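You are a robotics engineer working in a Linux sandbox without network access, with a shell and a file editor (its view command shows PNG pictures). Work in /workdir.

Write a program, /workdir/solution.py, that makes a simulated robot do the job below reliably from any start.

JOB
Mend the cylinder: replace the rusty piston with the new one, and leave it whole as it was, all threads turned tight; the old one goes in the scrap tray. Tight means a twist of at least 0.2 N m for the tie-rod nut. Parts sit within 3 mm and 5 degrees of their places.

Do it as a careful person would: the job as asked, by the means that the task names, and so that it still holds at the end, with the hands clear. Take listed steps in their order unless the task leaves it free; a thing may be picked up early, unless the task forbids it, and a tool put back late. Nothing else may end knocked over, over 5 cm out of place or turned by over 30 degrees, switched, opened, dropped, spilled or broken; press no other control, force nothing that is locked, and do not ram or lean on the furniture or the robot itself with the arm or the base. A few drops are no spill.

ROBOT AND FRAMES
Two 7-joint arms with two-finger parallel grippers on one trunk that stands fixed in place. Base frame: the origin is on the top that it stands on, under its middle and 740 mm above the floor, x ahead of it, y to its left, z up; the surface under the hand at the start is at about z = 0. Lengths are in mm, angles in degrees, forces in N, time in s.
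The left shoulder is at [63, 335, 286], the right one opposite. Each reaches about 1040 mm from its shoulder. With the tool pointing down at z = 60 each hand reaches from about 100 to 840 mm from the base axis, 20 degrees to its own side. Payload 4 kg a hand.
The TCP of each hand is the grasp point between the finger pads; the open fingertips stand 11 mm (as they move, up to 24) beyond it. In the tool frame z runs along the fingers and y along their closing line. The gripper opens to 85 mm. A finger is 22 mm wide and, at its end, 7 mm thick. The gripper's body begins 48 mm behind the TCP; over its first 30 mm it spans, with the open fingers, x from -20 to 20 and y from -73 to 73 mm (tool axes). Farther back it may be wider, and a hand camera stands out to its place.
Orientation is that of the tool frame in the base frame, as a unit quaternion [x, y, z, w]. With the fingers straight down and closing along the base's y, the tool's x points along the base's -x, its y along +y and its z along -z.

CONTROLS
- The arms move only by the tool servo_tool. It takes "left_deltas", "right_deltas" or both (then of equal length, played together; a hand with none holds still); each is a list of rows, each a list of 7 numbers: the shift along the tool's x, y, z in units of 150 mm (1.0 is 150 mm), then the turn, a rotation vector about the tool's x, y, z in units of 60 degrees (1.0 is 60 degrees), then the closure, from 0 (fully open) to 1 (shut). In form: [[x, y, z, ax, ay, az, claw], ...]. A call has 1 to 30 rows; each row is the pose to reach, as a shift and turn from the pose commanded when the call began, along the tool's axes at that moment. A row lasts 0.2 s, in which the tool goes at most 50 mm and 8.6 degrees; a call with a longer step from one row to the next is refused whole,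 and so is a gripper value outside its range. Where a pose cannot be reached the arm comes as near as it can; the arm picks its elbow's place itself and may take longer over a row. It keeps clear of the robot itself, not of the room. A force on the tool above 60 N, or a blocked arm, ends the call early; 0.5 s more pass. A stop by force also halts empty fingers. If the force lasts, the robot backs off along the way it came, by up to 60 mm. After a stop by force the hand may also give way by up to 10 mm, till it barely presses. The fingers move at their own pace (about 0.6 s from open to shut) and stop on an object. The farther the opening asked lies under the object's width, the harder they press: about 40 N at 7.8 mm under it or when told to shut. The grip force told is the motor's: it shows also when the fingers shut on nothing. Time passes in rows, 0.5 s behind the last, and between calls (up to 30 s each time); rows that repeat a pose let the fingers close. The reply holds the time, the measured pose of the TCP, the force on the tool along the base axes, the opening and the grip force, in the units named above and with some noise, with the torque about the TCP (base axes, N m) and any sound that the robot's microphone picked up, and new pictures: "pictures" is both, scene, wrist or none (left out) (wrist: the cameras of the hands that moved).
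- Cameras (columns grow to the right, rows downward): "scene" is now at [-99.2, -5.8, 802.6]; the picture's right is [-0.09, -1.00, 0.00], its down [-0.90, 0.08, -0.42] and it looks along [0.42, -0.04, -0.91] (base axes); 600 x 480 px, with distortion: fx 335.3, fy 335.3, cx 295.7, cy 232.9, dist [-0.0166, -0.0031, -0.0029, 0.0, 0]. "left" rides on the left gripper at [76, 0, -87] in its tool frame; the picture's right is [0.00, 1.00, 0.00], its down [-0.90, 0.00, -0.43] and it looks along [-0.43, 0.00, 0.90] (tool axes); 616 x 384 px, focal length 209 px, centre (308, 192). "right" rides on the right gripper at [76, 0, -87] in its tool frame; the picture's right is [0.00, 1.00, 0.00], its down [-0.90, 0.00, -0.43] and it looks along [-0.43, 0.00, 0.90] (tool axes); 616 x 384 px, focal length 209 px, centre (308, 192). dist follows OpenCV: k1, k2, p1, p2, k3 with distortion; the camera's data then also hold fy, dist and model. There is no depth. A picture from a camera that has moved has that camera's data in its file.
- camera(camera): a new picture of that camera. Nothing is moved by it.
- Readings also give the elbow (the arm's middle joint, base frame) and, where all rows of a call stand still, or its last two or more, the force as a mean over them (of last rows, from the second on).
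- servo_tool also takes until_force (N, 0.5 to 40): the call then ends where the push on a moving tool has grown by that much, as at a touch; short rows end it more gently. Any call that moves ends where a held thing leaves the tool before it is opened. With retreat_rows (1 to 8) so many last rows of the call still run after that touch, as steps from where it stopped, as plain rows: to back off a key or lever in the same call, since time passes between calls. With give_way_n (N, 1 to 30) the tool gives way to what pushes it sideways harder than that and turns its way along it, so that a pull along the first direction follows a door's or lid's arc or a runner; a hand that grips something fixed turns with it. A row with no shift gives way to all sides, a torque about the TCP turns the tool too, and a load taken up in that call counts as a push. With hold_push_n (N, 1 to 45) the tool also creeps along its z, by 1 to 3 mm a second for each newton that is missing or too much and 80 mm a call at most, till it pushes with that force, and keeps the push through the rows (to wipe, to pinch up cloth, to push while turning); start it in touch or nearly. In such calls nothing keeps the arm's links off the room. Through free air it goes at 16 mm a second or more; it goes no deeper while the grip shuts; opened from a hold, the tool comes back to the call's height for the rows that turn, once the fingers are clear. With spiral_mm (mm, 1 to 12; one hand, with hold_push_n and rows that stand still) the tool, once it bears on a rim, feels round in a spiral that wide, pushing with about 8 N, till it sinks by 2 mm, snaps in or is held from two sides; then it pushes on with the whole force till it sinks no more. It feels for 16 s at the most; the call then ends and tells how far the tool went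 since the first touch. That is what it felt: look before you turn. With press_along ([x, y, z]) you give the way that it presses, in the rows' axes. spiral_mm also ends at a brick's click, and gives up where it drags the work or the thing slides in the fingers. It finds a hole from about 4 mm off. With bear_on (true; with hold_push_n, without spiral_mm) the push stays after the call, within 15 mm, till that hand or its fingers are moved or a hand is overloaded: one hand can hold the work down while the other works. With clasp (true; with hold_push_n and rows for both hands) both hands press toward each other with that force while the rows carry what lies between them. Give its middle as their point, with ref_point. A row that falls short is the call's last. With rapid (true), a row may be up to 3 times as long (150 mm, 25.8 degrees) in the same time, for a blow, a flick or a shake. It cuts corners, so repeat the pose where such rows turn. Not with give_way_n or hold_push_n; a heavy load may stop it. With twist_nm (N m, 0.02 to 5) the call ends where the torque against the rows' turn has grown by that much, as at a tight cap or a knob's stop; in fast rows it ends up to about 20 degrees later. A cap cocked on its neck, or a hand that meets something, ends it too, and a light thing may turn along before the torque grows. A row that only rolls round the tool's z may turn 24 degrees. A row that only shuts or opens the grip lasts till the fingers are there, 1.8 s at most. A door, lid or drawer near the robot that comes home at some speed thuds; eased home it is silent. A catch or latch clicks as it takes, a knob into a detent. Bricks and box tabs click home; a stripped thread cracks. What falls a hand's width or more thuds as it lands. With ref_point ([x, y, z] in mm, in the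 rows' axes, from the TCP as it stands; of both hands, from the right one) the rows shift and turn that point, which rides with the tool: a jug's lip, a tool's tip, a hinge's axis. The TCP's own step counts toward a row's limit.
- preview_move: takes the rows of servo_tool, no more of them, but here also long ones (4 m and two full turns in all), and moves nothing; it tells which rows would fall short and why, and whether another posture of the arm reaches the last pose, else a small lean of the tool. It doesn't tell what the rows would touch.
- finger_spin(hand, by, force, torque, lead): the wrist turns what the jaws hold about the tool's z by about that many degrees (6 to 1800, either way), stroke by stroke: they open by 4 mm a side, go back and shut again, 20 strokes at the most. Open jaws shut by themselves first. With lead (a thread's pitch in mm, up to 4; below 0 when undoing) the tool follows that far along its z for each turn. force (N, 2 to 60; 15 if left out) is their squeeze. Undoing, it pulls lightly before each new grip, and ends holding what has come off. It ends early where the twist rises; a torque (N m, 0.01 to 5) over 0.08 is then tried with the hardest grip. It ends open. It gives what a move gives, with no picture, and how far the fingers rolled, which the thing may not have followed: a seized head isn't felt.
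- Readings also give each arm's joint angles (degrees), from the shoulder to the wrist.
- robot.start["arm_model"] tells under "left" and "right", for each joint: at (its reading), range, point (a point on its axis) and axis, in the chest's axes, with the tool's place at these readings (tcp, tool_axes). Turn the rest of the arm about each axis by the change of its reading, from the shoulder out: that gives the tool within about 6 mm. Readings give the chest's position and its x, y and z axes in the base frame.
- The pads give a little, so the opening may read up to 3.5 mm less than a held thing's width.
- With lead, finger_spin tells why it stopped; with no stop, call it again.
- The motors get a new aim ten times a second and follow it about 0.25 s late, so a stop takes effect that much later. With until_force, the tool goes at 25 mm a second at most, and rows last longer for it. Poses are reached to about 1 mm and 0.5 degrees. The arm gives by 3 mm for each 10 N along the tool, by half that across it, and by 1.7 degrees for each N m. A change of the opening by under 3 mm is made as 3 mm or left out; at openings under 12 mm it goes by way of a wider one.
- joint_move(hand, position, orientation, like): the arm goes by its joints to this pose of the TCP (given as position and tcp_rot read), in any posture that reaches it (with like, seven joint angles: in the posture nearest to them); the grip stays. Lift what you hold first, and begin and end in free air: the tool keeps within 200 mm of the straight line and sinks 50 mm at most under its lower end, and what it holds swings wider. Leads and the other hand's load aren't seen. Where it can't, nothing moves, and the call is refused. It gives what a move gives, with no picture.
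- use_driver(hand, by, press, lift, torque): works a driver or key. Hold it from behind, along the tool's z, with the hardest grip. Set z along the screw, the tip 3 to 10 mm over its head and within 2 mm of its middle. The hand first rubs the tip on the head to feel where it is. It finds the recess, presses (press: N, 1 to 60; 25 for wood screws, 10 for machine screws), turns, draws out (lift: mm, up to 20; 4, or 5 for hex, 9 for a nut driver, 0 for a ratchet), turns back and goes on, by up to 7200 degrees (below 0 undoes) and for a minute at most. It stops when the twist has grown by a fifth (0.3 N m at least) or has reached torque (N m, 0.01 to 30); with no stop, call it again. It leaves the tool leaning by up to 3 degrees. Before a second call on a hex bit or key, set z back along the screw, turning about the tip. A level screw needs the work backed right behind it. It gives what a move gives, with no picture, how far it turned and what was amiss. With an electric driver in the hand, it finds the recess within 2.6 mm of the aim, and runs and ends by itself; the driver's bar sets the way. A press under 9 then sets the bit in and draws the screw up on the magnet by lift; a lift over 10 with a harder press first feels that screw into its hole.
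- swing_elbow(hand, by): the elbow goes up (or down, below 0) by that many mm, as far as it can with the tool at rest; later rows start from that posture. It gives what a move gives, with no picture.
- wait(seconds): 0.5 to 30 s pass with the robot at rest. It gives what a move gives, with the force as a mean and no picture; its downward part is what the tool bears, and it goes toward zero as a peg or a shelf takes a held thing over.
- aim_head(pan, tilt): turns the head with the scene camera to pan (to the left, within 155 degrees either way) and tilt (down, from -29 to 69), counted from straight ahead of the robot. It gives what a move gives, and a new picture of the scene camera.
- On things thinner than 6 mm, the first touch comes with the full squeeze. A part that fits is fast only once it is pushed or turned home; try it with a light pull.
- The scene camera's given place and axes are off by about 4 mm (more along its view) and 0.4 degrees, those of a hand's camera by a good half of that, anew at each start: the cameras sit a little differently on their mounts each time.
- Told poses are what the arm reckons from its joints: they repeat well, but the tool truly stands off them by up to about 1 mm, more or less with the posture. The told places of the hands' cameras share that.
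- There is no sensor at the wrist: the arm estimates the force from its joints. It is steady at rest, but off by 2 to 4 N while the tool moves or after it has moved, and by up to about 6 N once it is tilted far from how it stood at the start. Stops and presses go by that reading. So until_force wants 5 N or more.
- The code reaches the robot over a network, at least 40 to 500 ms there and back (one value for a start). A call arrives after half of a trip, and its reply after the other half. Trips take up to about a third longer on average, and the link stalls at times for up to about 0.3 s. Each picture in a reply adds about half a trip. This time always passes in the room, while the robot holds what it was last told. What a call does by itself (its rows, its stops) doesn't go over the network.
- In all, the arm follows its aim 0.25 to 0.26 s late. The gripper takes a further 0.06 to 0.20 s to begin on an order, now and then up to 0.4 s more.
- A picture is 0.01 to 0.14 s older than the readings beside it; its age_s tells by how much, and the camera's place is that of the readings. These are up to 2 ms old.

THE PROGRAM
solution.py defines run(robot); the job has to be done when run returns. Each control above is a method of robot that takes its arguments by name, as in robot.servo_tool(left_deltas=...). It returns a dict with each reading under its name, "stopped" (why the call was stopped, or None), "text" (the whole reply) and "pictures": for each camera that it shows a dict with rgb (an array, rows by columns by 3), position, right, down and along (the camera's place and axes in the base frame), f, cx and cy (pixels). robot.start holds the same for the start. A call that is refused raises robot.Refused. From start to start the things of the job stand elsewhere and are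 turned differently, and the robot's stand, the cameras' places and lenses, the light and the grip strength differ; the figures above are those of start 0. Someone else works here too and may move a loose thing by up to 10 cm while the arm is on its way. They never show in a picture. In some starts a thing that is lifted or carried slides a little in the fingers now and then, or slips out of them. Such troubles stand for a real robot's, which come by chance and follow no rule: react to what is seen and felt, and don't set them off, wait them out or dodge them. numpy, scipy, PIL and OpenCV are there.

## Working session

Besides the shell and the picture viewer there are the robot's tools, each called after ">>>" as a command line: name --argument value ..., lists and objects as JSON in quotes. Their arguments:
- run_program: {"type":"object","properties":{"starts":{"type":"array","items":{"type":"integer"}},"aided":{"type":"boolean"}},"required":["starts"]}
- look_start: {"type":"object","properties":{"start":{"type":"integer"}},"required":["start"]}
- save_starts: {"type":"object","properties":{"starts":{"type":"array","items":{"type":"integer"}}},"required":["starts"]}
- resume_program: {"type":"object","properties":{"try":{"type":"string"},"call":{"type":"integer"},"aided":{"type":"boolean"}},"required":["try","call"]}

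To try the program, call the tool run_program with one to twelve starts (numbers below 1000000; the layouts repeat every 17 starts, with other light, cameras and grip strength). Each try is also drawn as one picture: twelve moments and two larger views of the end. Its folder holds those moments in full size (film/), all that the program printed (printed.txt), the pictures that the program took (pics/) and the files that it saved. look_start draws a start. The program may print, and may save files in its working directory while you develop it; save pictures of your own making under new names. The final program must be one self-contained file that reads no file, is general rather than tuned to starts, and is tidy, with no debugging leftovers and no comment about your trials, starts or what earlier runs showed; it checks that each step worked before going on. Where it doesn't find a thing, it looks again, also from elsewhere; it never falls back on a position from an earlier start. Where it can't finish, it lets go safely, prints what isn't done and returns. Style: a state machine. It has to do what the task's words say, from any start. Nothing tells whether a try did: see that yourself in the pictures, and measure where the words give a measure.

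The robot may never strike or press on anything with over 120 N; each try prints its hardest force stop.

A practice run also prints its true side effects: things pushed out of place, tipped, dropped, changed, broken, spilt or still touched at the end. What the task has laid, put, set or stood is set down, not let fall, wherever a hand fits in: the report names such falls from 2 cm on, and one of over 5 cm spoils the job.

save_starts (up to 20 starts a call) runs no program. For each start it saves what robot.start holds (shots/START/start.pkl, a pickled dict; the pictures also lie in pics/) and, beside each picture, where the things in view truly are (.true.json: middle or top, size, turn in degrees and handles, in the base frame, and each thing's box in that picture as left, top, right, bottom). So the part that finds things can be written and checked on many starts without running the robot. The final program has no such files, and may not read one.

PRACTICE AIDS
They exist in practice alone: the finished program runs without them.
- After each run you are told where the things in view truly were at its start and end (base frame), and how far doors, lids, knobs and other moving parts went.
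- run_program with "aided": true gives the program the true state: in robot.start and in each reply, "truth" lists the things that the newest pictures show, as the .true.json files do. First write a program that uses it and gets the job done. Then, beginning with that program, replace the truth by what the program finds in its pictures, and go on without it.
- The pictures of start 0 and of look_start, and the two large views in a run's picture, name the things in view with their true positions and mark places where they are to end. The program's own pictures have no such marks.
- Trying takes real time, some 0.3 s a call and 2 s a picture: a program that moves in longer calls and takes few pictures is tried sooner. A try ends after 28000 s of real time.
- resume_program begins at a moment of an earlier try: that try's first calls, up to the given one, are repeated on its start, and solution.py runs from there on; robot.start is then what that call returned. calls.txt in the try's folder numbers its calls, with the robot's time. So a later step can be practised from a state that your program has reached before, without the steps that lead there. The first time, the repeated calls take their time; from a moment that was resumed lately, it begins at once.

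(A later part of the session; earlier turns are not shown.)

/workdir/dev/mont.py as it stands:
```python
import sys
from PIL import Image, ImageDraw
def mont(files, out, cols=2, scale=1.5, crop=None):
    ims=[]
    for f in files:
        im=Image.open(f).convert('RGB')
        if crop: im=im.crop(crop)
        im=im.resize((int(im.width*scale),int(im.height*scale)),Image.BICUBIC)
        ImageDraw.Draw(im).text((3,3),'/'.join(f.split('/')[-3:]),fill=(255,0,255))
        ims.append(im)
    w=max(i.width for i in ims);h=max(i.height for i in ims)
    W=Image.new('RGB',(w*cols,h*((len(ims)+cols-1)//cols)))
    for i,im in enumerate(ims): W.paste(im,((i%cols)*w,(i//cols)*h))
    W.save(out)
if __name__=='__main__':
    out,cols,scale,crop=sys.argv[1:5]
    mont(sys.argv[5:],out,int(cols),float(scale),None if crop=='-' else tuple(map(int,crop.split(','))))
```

```bash
cd /workdir; cat solution.py; ls shots/0 shots/0/pics; cat shots/0/pics/*scene.true.json | head -100
```

```text
import numpy as np, pickle, os, time
from scipy.spatial.transform import Rotation as Rot
from PIL import Image
np.set_printoptions(precision=2, suppress=True, linewidth=200)

def down(yaw, tilt=0.):
    return Rot.from_euler('z', yaw, degrees=True).as_matrix() @ np.diag([-1., 1., -1.]) @ Rot.from_euler('y', tilt, degrees=True).as_matrix()

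def claw(w): return float(np.clip(1 - w/85., 0, 1))

def extra(r):
    known = ('time_s','left_','right_','chest','head pan')
    return ' | '.join(l for l in r['text'].split('\n') if not l.startswith(known))

class Arm:
    def __init__(s, robot, name):
        s.robot, s.name = robot, name
        s.take(robot.start); s.claw = 0.; s.sync()
    def sync(s):
        s.cp, s.cR = s.p.copy(), s.R.copy()
    def take(s, r):
        s.r = r
        s.p = np.array(r[s.name+'_position'], float)
        s.R = Rot.from_quat(r[s.name+'_tcp_rot']).as_matrix()
    def rows(s, p, R, claw, step=35., turn=8.):
        d = s.cR.T @ (np.array(p, float) - s.cp)
        rv = Rot.from_matrix(s.cR.T @ R).as_rotvec(degrees=True)
        n = int(max(1, np.ceil(np.linalg.norm(d)/step), np.ceil(np.linalg.norm(rv)/turn)))
        return [[*map(float, d*k/n/150), *map(float, rv*k/n/60), float(claw)] for k in range(1, n+1)]
    def show(s, tag, r):
        s.take(r)
        e = Rot.from_matrix(s.R @ s.cR.T).as_rotvec(degrees=True)
        n = s.name
        print(f"t{r['time_s']} {tag}", 'p', s.p, 'err', s.p-s.cp, e, 'yaw %.1f'%np.degrees(np.arctan2(-s.R[1,0], -s.R[0,0])), 'F', r[n+'_ft_force'], 'M', r[n+'_moment'], 'w', r[n+'_grip_width'], r[n+'_grip_force'], 'q', r[n+'_joint angles'], r['stopped'], extra(r))
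    def move(s, p=None, R=None, claw=None, step=35., turn=8., hold=0, **kw):
        R = s.cR if R is None else R
        p = s.cp if p is None else np.array(p, float)
        if claw is not None: s.claw = claw
        while True:
            rows = s.rows(p, R, s.claw, step, turn)
            if len(rows)+hold <= 30: break
            s.take(s.robot.servo_tool(**{s.name+'_deltas': rows[:25]}))
            s.cp = s.cp + s.cR @ np.array(rows[24][:3])*150
            s.cR = s.cR @ Rot.from_rotvec(np.array(rows[24][3:6])*60, degrees=True).as_matrix()
        rows += [rows[-1]]*hold
        r = s.robot.servo_tool(**{s.name+'_deltas': rows}, **kw)
        s.cp, s.cR = p.copy(), R.copy()
        s.show('move', r)
        if r['stopped']: s.sync()
        return r
    def joint(s, p, R, like=None):
        kw = {} if like is None else dict(like=[float(x) for x in like])
        r = s.robot.joint_move(hand=s.name, position=[float(x) for x in p], orientation=[float(x) for x in Rot.from_matrix(R).as_quat()], **kw)
        s.cp, s.cR = np.array(p, float), R.copy()
        s.show('joint', r); return r
    def spin(s, **kw):
        r = s.robot.finger_spin(hand=s.name, **kw)
        s.show('spin %s'%kw, r); return r
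def truth(r, *names):
    for t in r.get('truth', []):
        if any(n in t['name'] for n in names): print('   T', t['name'], t.get('centre', t.get('top')), t.get('yaw'), t.get('tilt'), t.get('foot_top_z'))

def play(a, steps, tag='play', **kw):
    """steps: list of (dz_up, dyaw, claw) absolute offsets from the commanded pose."""
    rows = [[0., 0., -dz/150, 0., 0., -dy/60, c] for dz, dy, c in steps]
    r = a.robot.servo_tool(**{a.name+'_deltas': rows}, **kw)
    dz, dy, c = steps[-1]
    a.cp = a.cp + [0, 0, dz]; a.cR = Rot.from_euler('z', dy, degrees=True).as_matrix() @ a.cR; a.claw = c
    a.show(tag, r)
    if r['stopped']: a.sync()
    return r
def roll(y0, y1, z0, z1, c, step=23.):
    n = int(np.ceil(abs(y1-y0)/step))
    return [(z0+(z1-z0)*k/n, y0+(y1-y0)*k/n, c) for k in range(1, n+1)]

OP = claw(33); CL = claw(16)
def undo(a, N, yaw0, S=200.):
    L = S/360*1.25
    a.move([N[0], N[1], 170], down(yaw0), claw=claw(35), hold=1)
    a.move([N[0], N[1], 128], step=15, hold=1)
    for k in range(16):
        st = []; y0 = 0; z0 = 0
        if k:
            z0 = -pull; y0 = -S
            st += [(z0, 0, CL), (z0, 0, OP)] + roll(0, y0, z0, z0, OP)
        st += [(z0, y0, CL)]
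        pull = 3 if (k+1)*S > 2000 else 0
        r = play(a, st + roll(y0, y0+S, z0, z0+L, CL) + [(z0+L+pull, y0+S, CL)]*(3 if pull else 0), 'undo%d'%k)
        if pull and a.cp[2]-a.p[2] < 1.2 and r[a.name+'_ft_force'][2] > -4: break
    a.move(a.cp+[0,0,30], step=10, pictures='wrist')

def run(robot):
    a = Arm(robot, 'left'); a.claw = claw(40)
    C = np.array([254., -111, 0]); P = np.array([184., -280, 0])
    a.move(P+[40,40,140], down(90))
    a.move(P+[40,40,140], down(190))
    a.move(P+[0,0,140])
    a.move(P+[0,0,96], step=15, hold=1)
    a.move(claw=1, hold=2)
    a.move(P+[0,0,130], step=10)
    r = robot.preview_move(left_deltas=a.rows(P+[0,0,215], a.cR, 1, step=20)); print({k:v for k,v in r.items() if k!='pictures'})
    a.move(P+[50,30,130])
    a.move(P+[50,30,215], pictures='wrist'); truth(a.r, 'new')
    a.move(C+[0,0,215], down(120), pictures='wrist'); truth(a.r, 'new')
    for off in ([3,0],[0,2.2],[1.6,0],[0,1.0],[0,0]):
        a.move(C+[*off,182], hold=1)
        a.move(C+[*off,150], step=2, until_force=7)
        a.move(C+[*off,182], step=5)
    a.move(C+[3,1,178], hold=1)
    r = robot.servo_tool(left_deltas=[[0,0,0,0,0,0,1]]*5, hold_push_n=10, spiral_mm=5); a.show('spiral', r); a.sync(); print(r['text'])
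    truth(robot.camera(camera='left'), 'new')
    a.move([*a.cp[:2],115], step=3, until_force=12, pictures='wrist'); truth(a.r, 'new')
    a.move(claw=claw(40), hold=1)
    a.move(C+[0,0,200], pictures='wrist'); truth(a.r, 'new')
    H = np.array([370., 40, 0])
    a.move(H+[0,0,200], down(90), claw=claw(46))
    a.move(H+[0,0,46], hold=1)
    a.move(claw=1, hold=2)
    a.move(H+[0,0,70], step=10)
    a.move(H+[0,0,190]); a.move(C+[0,0,190], pictures='wrist'); truth(a.r, 'new', 'head')
    for off, yaw in (([3,0],90),([0,2.2],90),([1.6,0],90),([0,1],90),([0,0],93)):
        a.move(C+[*off,186], down(yaw), hold=1)
        a.move(C+[*off,114], step=3, until_force=9)
        if yaw==93: break
        a.move(C+[*off,186], step=10)
    a.move(C+[0,0,a.cp[2]-1], down(88), turn=0.5)
    a.move(C+[0,0,114], down(90), step=3, until_force=9, pictures='wrist'); truth(a.r, 'new', 'head')
    a.move(claw=claw(46), hold=1)
    a.move(C+[0,0,170], pictures='wrist'); truth(a.r, 'new', 'head')
shots/0:
pics
start.pkl

shots/0/pics:
000_left.json
000_left.png
000_left.true.json
000_right.json
000_right.png
000_right.true.json
000_scene.json
000_scene.png
000_scene.true.json
{"time_s": 0.0, "things": [{"name": "new piston", "centre": [184.0, -280.0, 50.0], "size": [62.0, 62.0, 100.0], "yaw": 142.0, "tilt": 0, "foot_top_z": [0.0, 100.0], "box": [381, 238, 408, 267]}, {"name": "cylinder head", "centre": [247.0, -111.0, 92.0], "size": [84.0, 98.0, 36.0], "yaw": -90.0, "tilt": 0, "foot_top_z": [74.0, 110.0], "box": [308, 204, 348, 245]}, {"name": "tie-rod nut", "centre": [223.0, -80.0, 108.0], "size": [25.0, 25.0, 28.0], "yaw": -90.0, "tilt": 0, "foot_top_z": [94.0, 122.0], "box": [311, 223, 323, 236]}, {"name": "tie-rod nut", "centre": [223.0, -142.0, 108.0], "size": [25.0, 25.0, 28.0], "yaw":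 -90.0, "tilt": 0, "foot_top_z": [94.0, 122.0], "box": [338, 222, 349, 235]}, {"name": "tie-rod nut", "centre": [285.0, -80.0, 108.0], "size": [25.0, 25.0, 28.0], "yaw": -90.0, "tilt": 0, "foot_top_z": [94.0, 122.0], "box": [308, 200, 319, 213]}, {"name": "tie-rod nut", "centre": [285.0, -142.0, 108.0], "size": [25.0, 25.0, 28.0], "yaw": -90.0, "tilt": 0, "foot_top_z": [94.0, 122.0], "box": [334, 198, 345, 211]}, {"name": "rusty piston", "centre": [254.0, -111.0, 80.0], "size": [62.0, 62.0, 100.0], "yaw": -90.0, "tilt": 0, "foot_top_z": [30.0, 130.0], "box": [324, 211, 332, 221]}, {"name": "scrap tray", "top": [224.0, 152.0, 4.0], "size": [192.0, 152.0], "yaw": -62.0}, {"name": "cylinder leaflet", "centre": [582.0, -111.0, 133.0], "size": [420.0, 193.0, 265.0], "yaw": -93.0, "tilt": 0, "foot_top_z": [0.0, 265.0], "box": [226, 44, 401, 166]}, {"name": "black solenoid", "centre": [369.0, -371.0, 16.0], "size": [30.0, 46.0, 32.0], "yaw": -93.0, "tilt": 0, "foot_top_z": [0.0, 32.0], "box": [405, 178, 421, 197]}, {"name": "stock carton", "centre": [599.0, 206.0, 45.0], "size": [170.0, 260.0, 90.0], "yaw": -91.0, "tilt": 0, "foot_top_z": [0.0, 90.0], "box": [163, 86, 233, 180]}, {"name": "green solenoid", "centre": [389.0, -491.0, 16.0], "size": [30.0, 46.0, 32.0], "yaw": -99.0, "tilt": 0, "foot_top_z": [0.0, 32.0], "box": [444, 169, 461, 188]}, {"name": "stock carton", "centre": [599.0, -428.0, 50.0], "size": [170.0, 260.0, 100.0], "yaw": -89.0, "tilt": 0, "foot_top_z": [0.0, 100.0], "box": [387, 69, 465, 163]}, {"name": "stock carton", "centre": [599.0, -608.0, 65.0], "size": [170.0, 260.0, 130.0], "yaw": -90.0, "tilt": 0, "foot_top_z": [0.0, 130.0], "box": [443, 57, 536, 158]}]}
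```

```bash
cd /workdir; python dev/mont.py /tmp/m1.png 3 1.0 - shots/{0,1,2,3,4,5,6,7,8}/pics/000_scene.png; python dev/mont.py /tmp/m2.png 3 1.0 - shots/{9,10,11,12,13,14,15,16}/pics/000_scene.png
python - <<'E'
import json,pickle
for s in range(17):
    d=pickle.load(open(f'shots/{s}/start.pkl','rb'))
    T={}
    for c in ('scene','left','right'):
        for t in json.load(open(f'shots/{s}/pics/000_{c}.true.json'))['things']:
            T.setdefault(t['name'],t)
    g=lambda n:(T[n].get('centre',T[n].get('top'))[:2],T[n]['yaw']) if n in T else None
    print(s,'cyl',g('rusty piston'),'new',g('new piston'),'tray',g('scrap tray'),'L',d['left_position'],'R',d['right_position'],d['head pan, tilt'],round(d['pictures']['scene']['f']))
E
```

```text
0 cyl ([254.0, -111.0], -90.0) new ([184.0, -280.0], 142.0) tray ([224.0, 152.0], -62.0) L [542.9, -23.1, 281.4] R [403.2, -364.6, 346.2] [-5.4, 65.1] 335
1 cyl ([254.0, -161.0], -90.0) new ([242.0, -326.0], 109.0) tray ([265.0, 108.0], -105.0) L [456.4, -56.4, 374.0] R [440.8, -477.4, 289.3] [-10.0, 63.6] 319
2 cyl ([146.0, 211.0], 90.0) new ([171.0, 392.0], 16.0) tray ([183.0, -94.0], 54.0) L [345.1, 523.2, 366.6] R [375.8, 0.9, 286.4] [8.2, 61.7] 261
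3 cyl ([254.0, 39.0], -90.0) new ([384.0, 25.0], -171.0) tray ([274.0, 376.0], -127.0) L [427.6, 458.4, 386.0] R [375.2, -25.3, 347.2] [30.3, 63.5] 271
4 cyl ([254.0, -111.0], -90.0) new ([369.0, -108.0], -109.0) tray ([193.0, 120.0], -126.0) L [538.7, 66.4, 332.6] R [467.5, -277.1, 359.0] [-7.4, 68.8] 269
5 cyl ([254.0, -161.0], -90.0) new ([356.0, -35.0], 1.0) tray ([185.0, 169.0], -90.0) L [543.2, 12.1, 300.7] R [367.2, -277.0, 324.1] [-9.9, 64.7] 272
6 cyl ([204.0, 39.0], -90.0) new ([108.0, -124.0], 68.0) tray ([220.0, 299.0], -96.0) L [367.3, 275.7, 353.7] R [373.2, -47.3, 357.9] [30.3, 65.5] 274
7 cyl ([254.0, -111.0], -90.0) new ([299.0, -286.0], 129.0) tray ([227.0, 198.0], -77.0) L [368.5, 75.7, 363.1] R [437.9, -321.7, 312.1] [-0.6, 66.4] 295
8 cyl ([254.0, -161.0], -90.0) new ([242.0, -370.0], 86.0) tray ([180.0, 54.0], -103.0) L [459.5, -16.7, 391.5] R [467.2, -545.5, 293.9] [-10.7, 66.5] 281
9 cyl ([254.0, -211.0], -90.0) new ([359.0, -107.0], 142.0) tray ([165.0, 74.0], -79.0) L [459.5, -23.2, 391.5] R [442.0, -480.2, 308.4] [-21.2, 65.0] 289
10 cyl ([254.0, -11.0], -90.0) new ([137.0, -231.0], 143.0) tray ([259.0, 308.0], -54.0) L [398.2, 229.5, 370.2] R [438.6, -139.2, 347.4] [17.7, 66.6] 268
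11 cyl ([254.0, -111.0], -90.0) new ([96.0, -223.0], -8.0) tray ([227.0, 234.0], -105.0) L [542.9, 21.1, 288.0] R [371.4, -271.7, 341.8] [-1.4, 67.8] 258
12 cyl ([254.0, -11.0], -90.0) new ([287.0, -173.0], 52.0) tray ([297.0, 215.0], -74.0) L [422.4, 182.0, 369.2] R [418.3, -191.5, 348.6] [4.2, 68.8] 266
13 cyl ([204.0, -161.0], -90.0) new ([215.0, -356.0], -142.0) tray ([163.0, 67.0], -99.0) L [459.7, -8.5, 388.3] R [379.1, -499.7, 386.9] [-28.8, 68.8] 268
14 cyl ([254.0, -111.0], -90.0) new ([242.0, -249.0], -32.0) tray ([238.0, 159.0], -91.0) L [455.8, 57.2, 391.4] R [347.7, -300.7, 348.5] [14.2, 59.3] 261
15 cyl ([204.0, -11.0], -90.0) new ([71.0, -134.0], 11.0) tray ([239.0, 324.0], -115.0) L [394.9, 235.5, 370.8] R [368.6, -74.9, 373.4] [15.0, 68.8] 279
16 cyl ([254.0, -11.0], -90.0) new ([266.0, -208.0], -2.0) tray ([237.0, 244.0], -109.0) L [401.2, 225.0, 297.2] R [428.8, -165.6, 307.5] [3.3, 65.4] 273
```

View /tmp/m1.png

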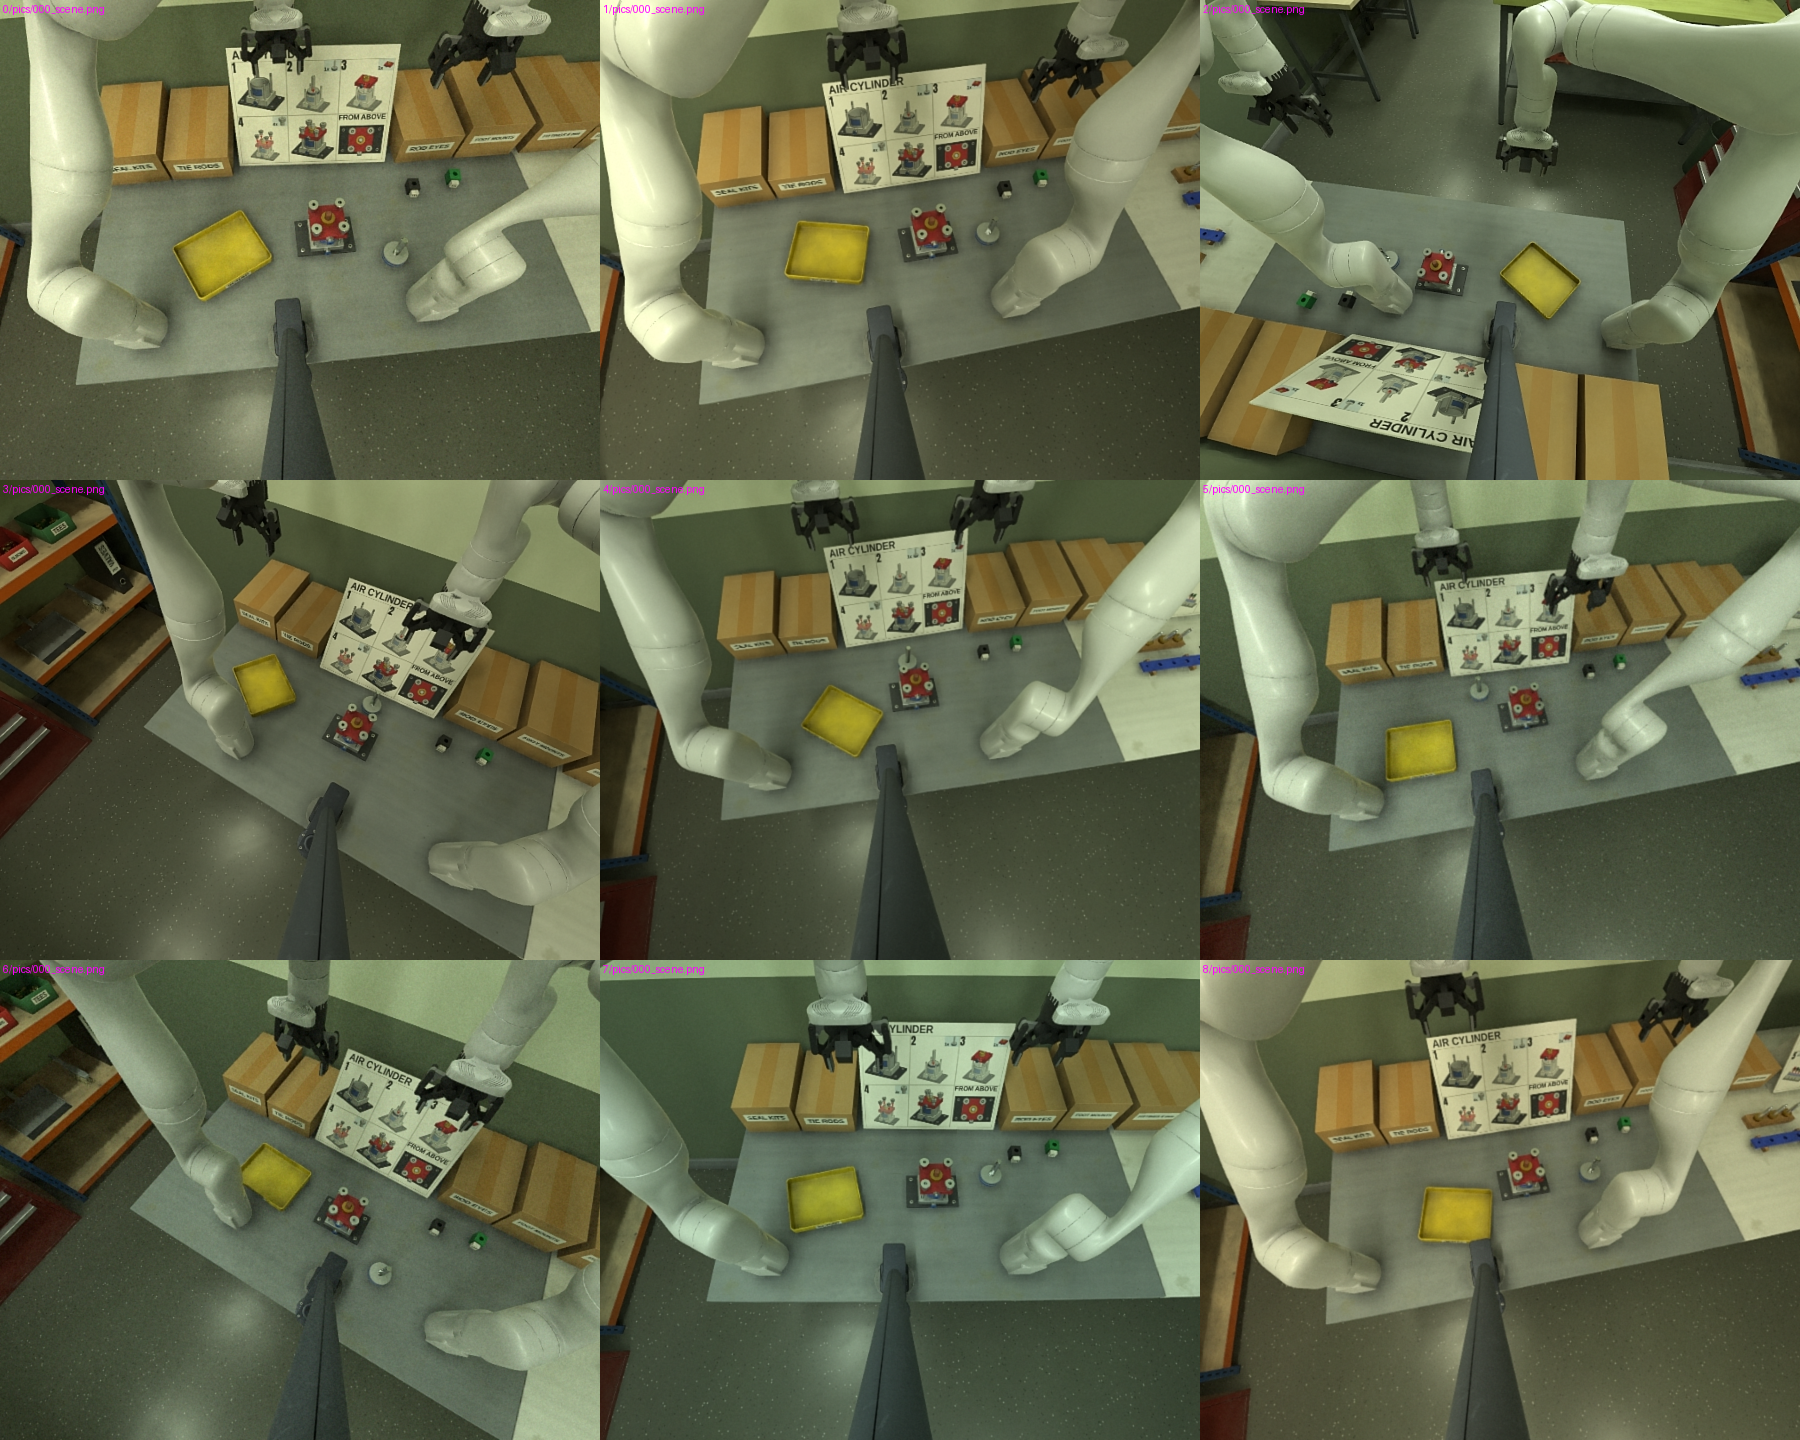

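View /tmp/m2.png

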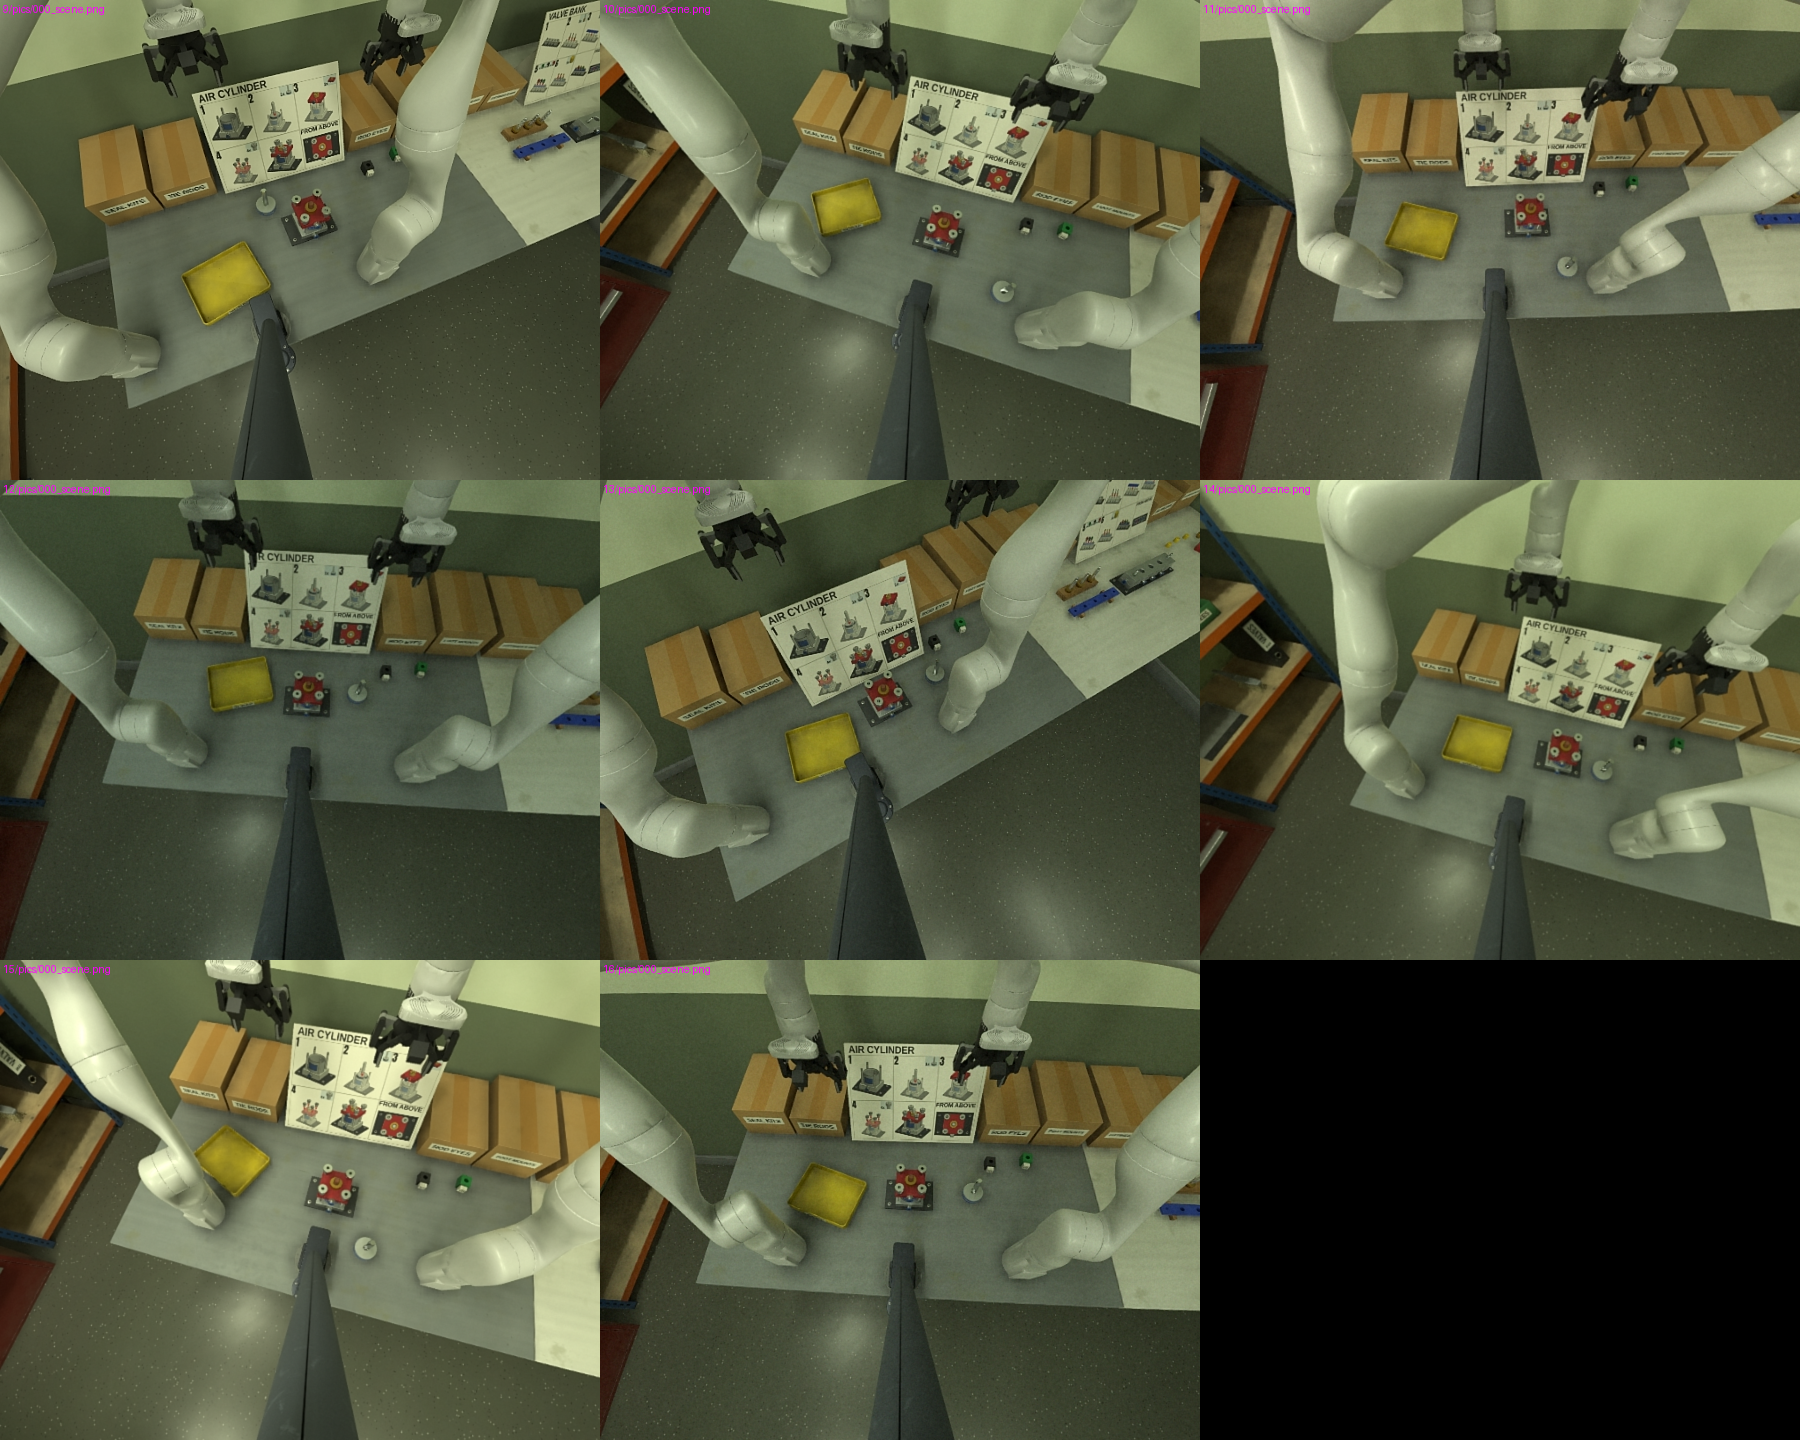

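```bash
cd /workdir; for r in 002 004 007 008 009 010; do echo $r; ls runs/${r}_start0/pics | grep png | tr '\n' ' '; echo; done; python dev/mont.py /tmp/m1.png 3 1.0 - $(ls runs/002_start0/pics/*right.png | head -12)
```

```text
002
000_left.png 000_right.png 000_scene.png 002_right.png 002_scene.png 003_right.png 004_right.png 005_right.png 008_right.png 010_right.png 014_right.png 016_right.png 017_right.png 018_right.png 020_right.png 021_right.png 023_right.png 024_right.png 
004
000_left.png 000_right.png 000_scene.png 005_left.png 006_left.png 009_left.png 012_left.png 015_left.png 016_left.png 017_left.png 018_left.png 019_left.png 021_left.png 024_left.png 
007
000_left.png 000_right.png 000_scene.png 029_left.png 034_left.png 036_left.png 038_left.png 061_left.png 065_left.png 068_left.png 069_left.png 089_left.png 093_left.png 095_left.png 096_left.png 114_left.png 119_left.png 121_left.png 122_left.png 123_left.png 123_scene.png 
008
124_left.png 124_scene.png 125_left.png 133_left.png 134_left.png 135_left.png 137_left.png 138_left.png 139_left.png 139_scene.png 140_left.png 142_left.png 144_left.png 145_left.png 146_left.png 147_left.png 148_left.png 154_left.png 154_scene.png 155_left.png 157_left.png 159_left.png 160_left.png 161_left.png 162_left.png 164_left.png 165_left.png 
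009
168_left.png 171_left.png 172_left.png 176_left.png 177_left.png 193_left.png 194_left.png 196_left.png 202_left.png 223_left.png 225_left.png 
010
169_left.png 178_left.png 179_left.png 199_left.png 200_left.png 202_left.png 209_left.png 226_left.png 228_left.png 
```

View /tmp/m1.png

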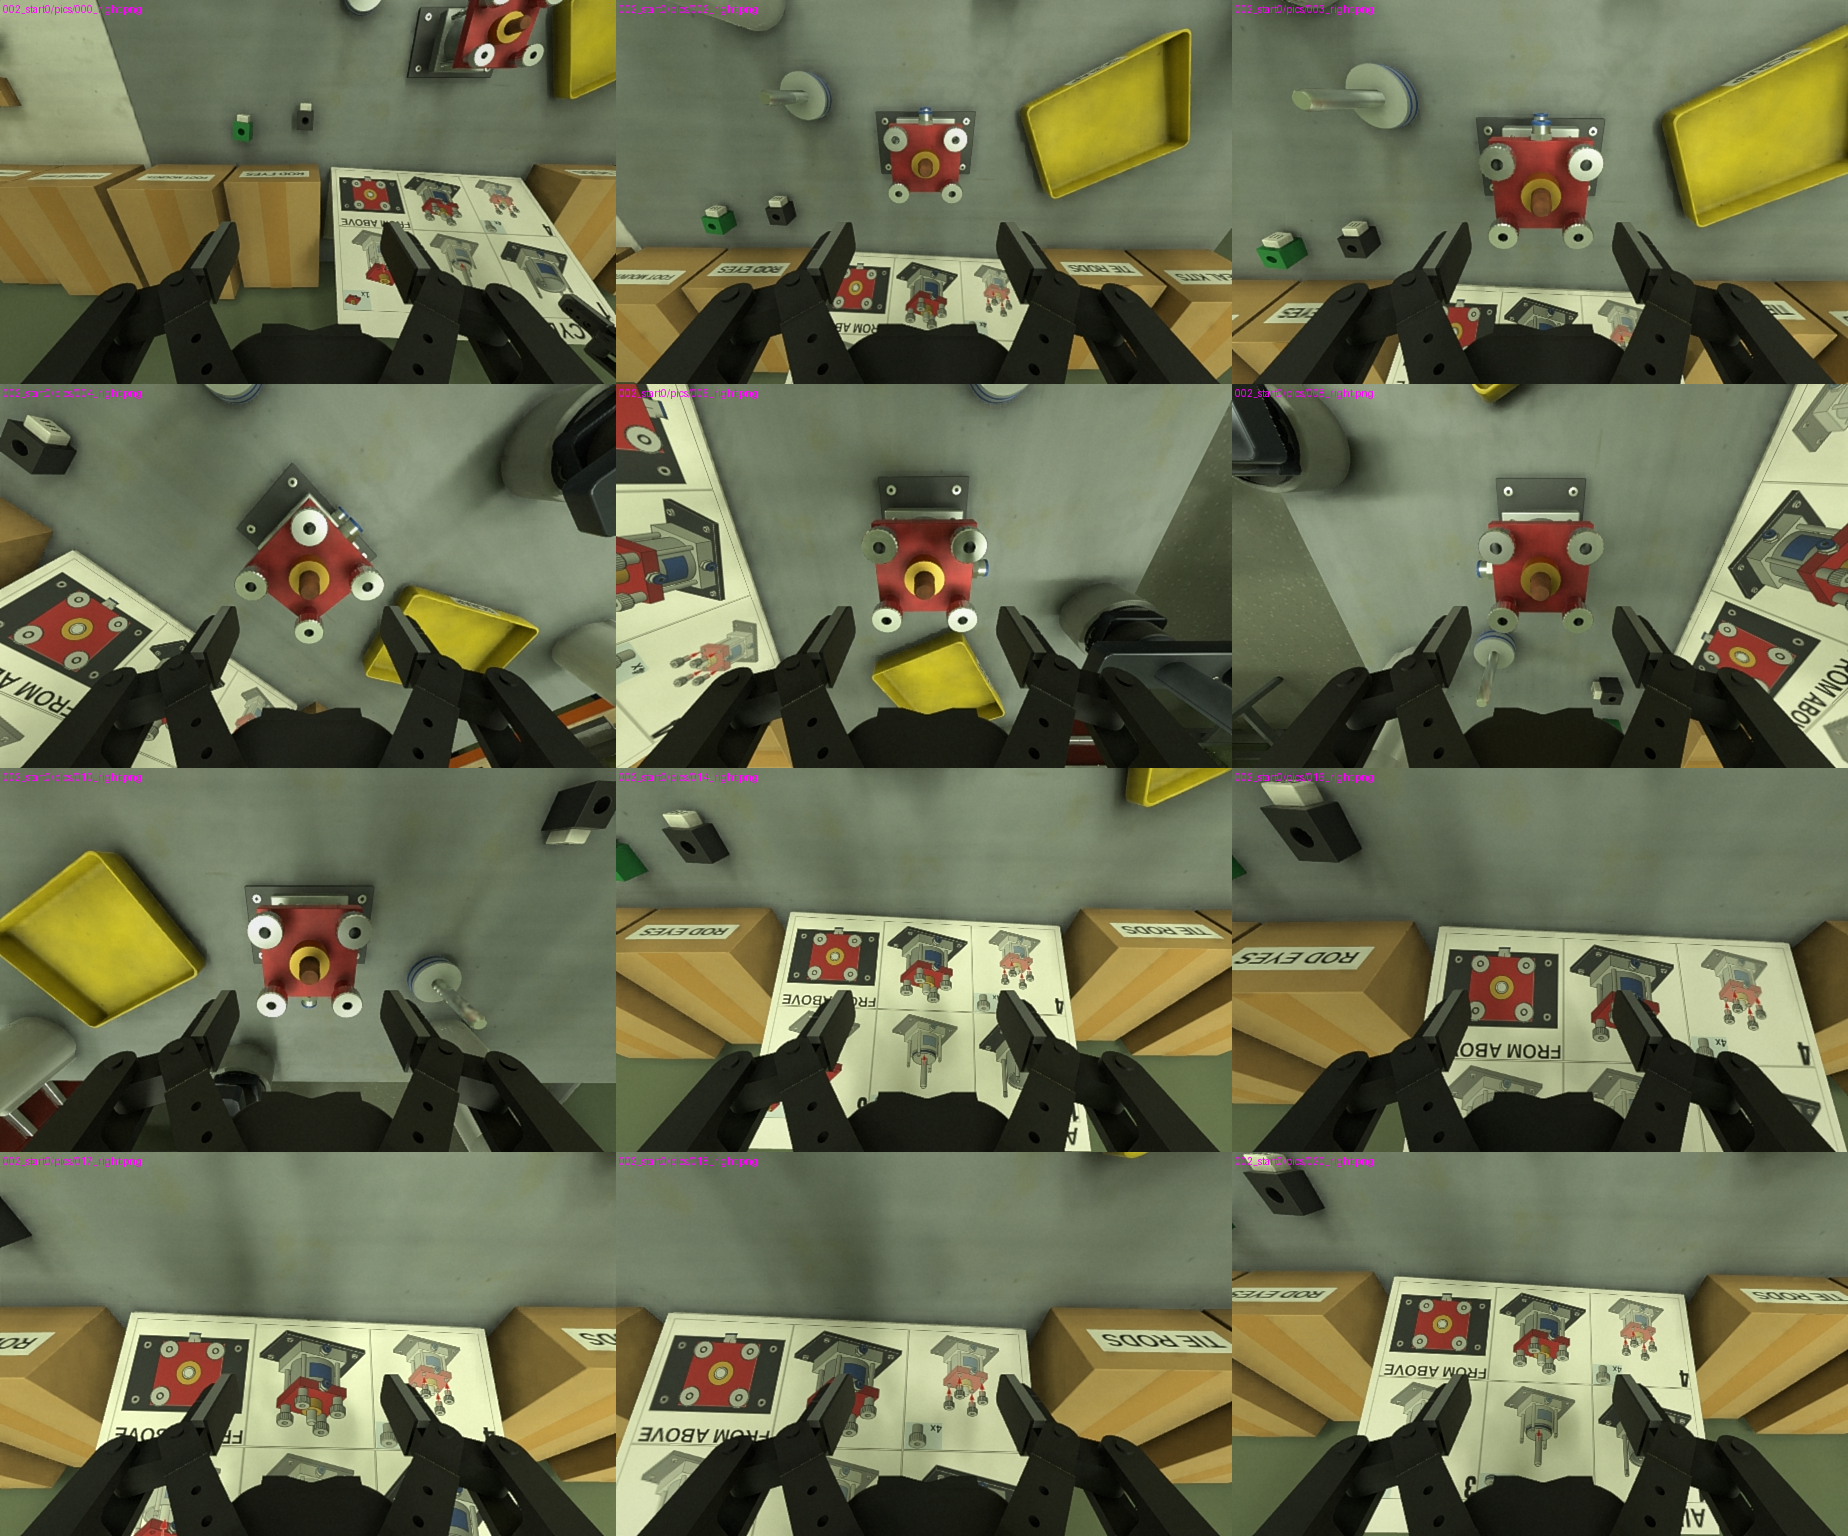

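```bash
cd /workdir; python dev/mont.py /tmp/m1.png 3 1.0 - runs/007_start0/pics/{029,034,036,038,121,122}_left.png runs/008_start0/pics/{125,133,134,135,137,138}_left.png;  python dev/mont.py /tmp/m2.png 3 1.0 - runs/008_start0/pics/{140,142,144,145,146,147,148,155,157,159}_left.png runs/010_start0/pics/{178,179,202,209,228}_left.png
```

```text
(no output)
```

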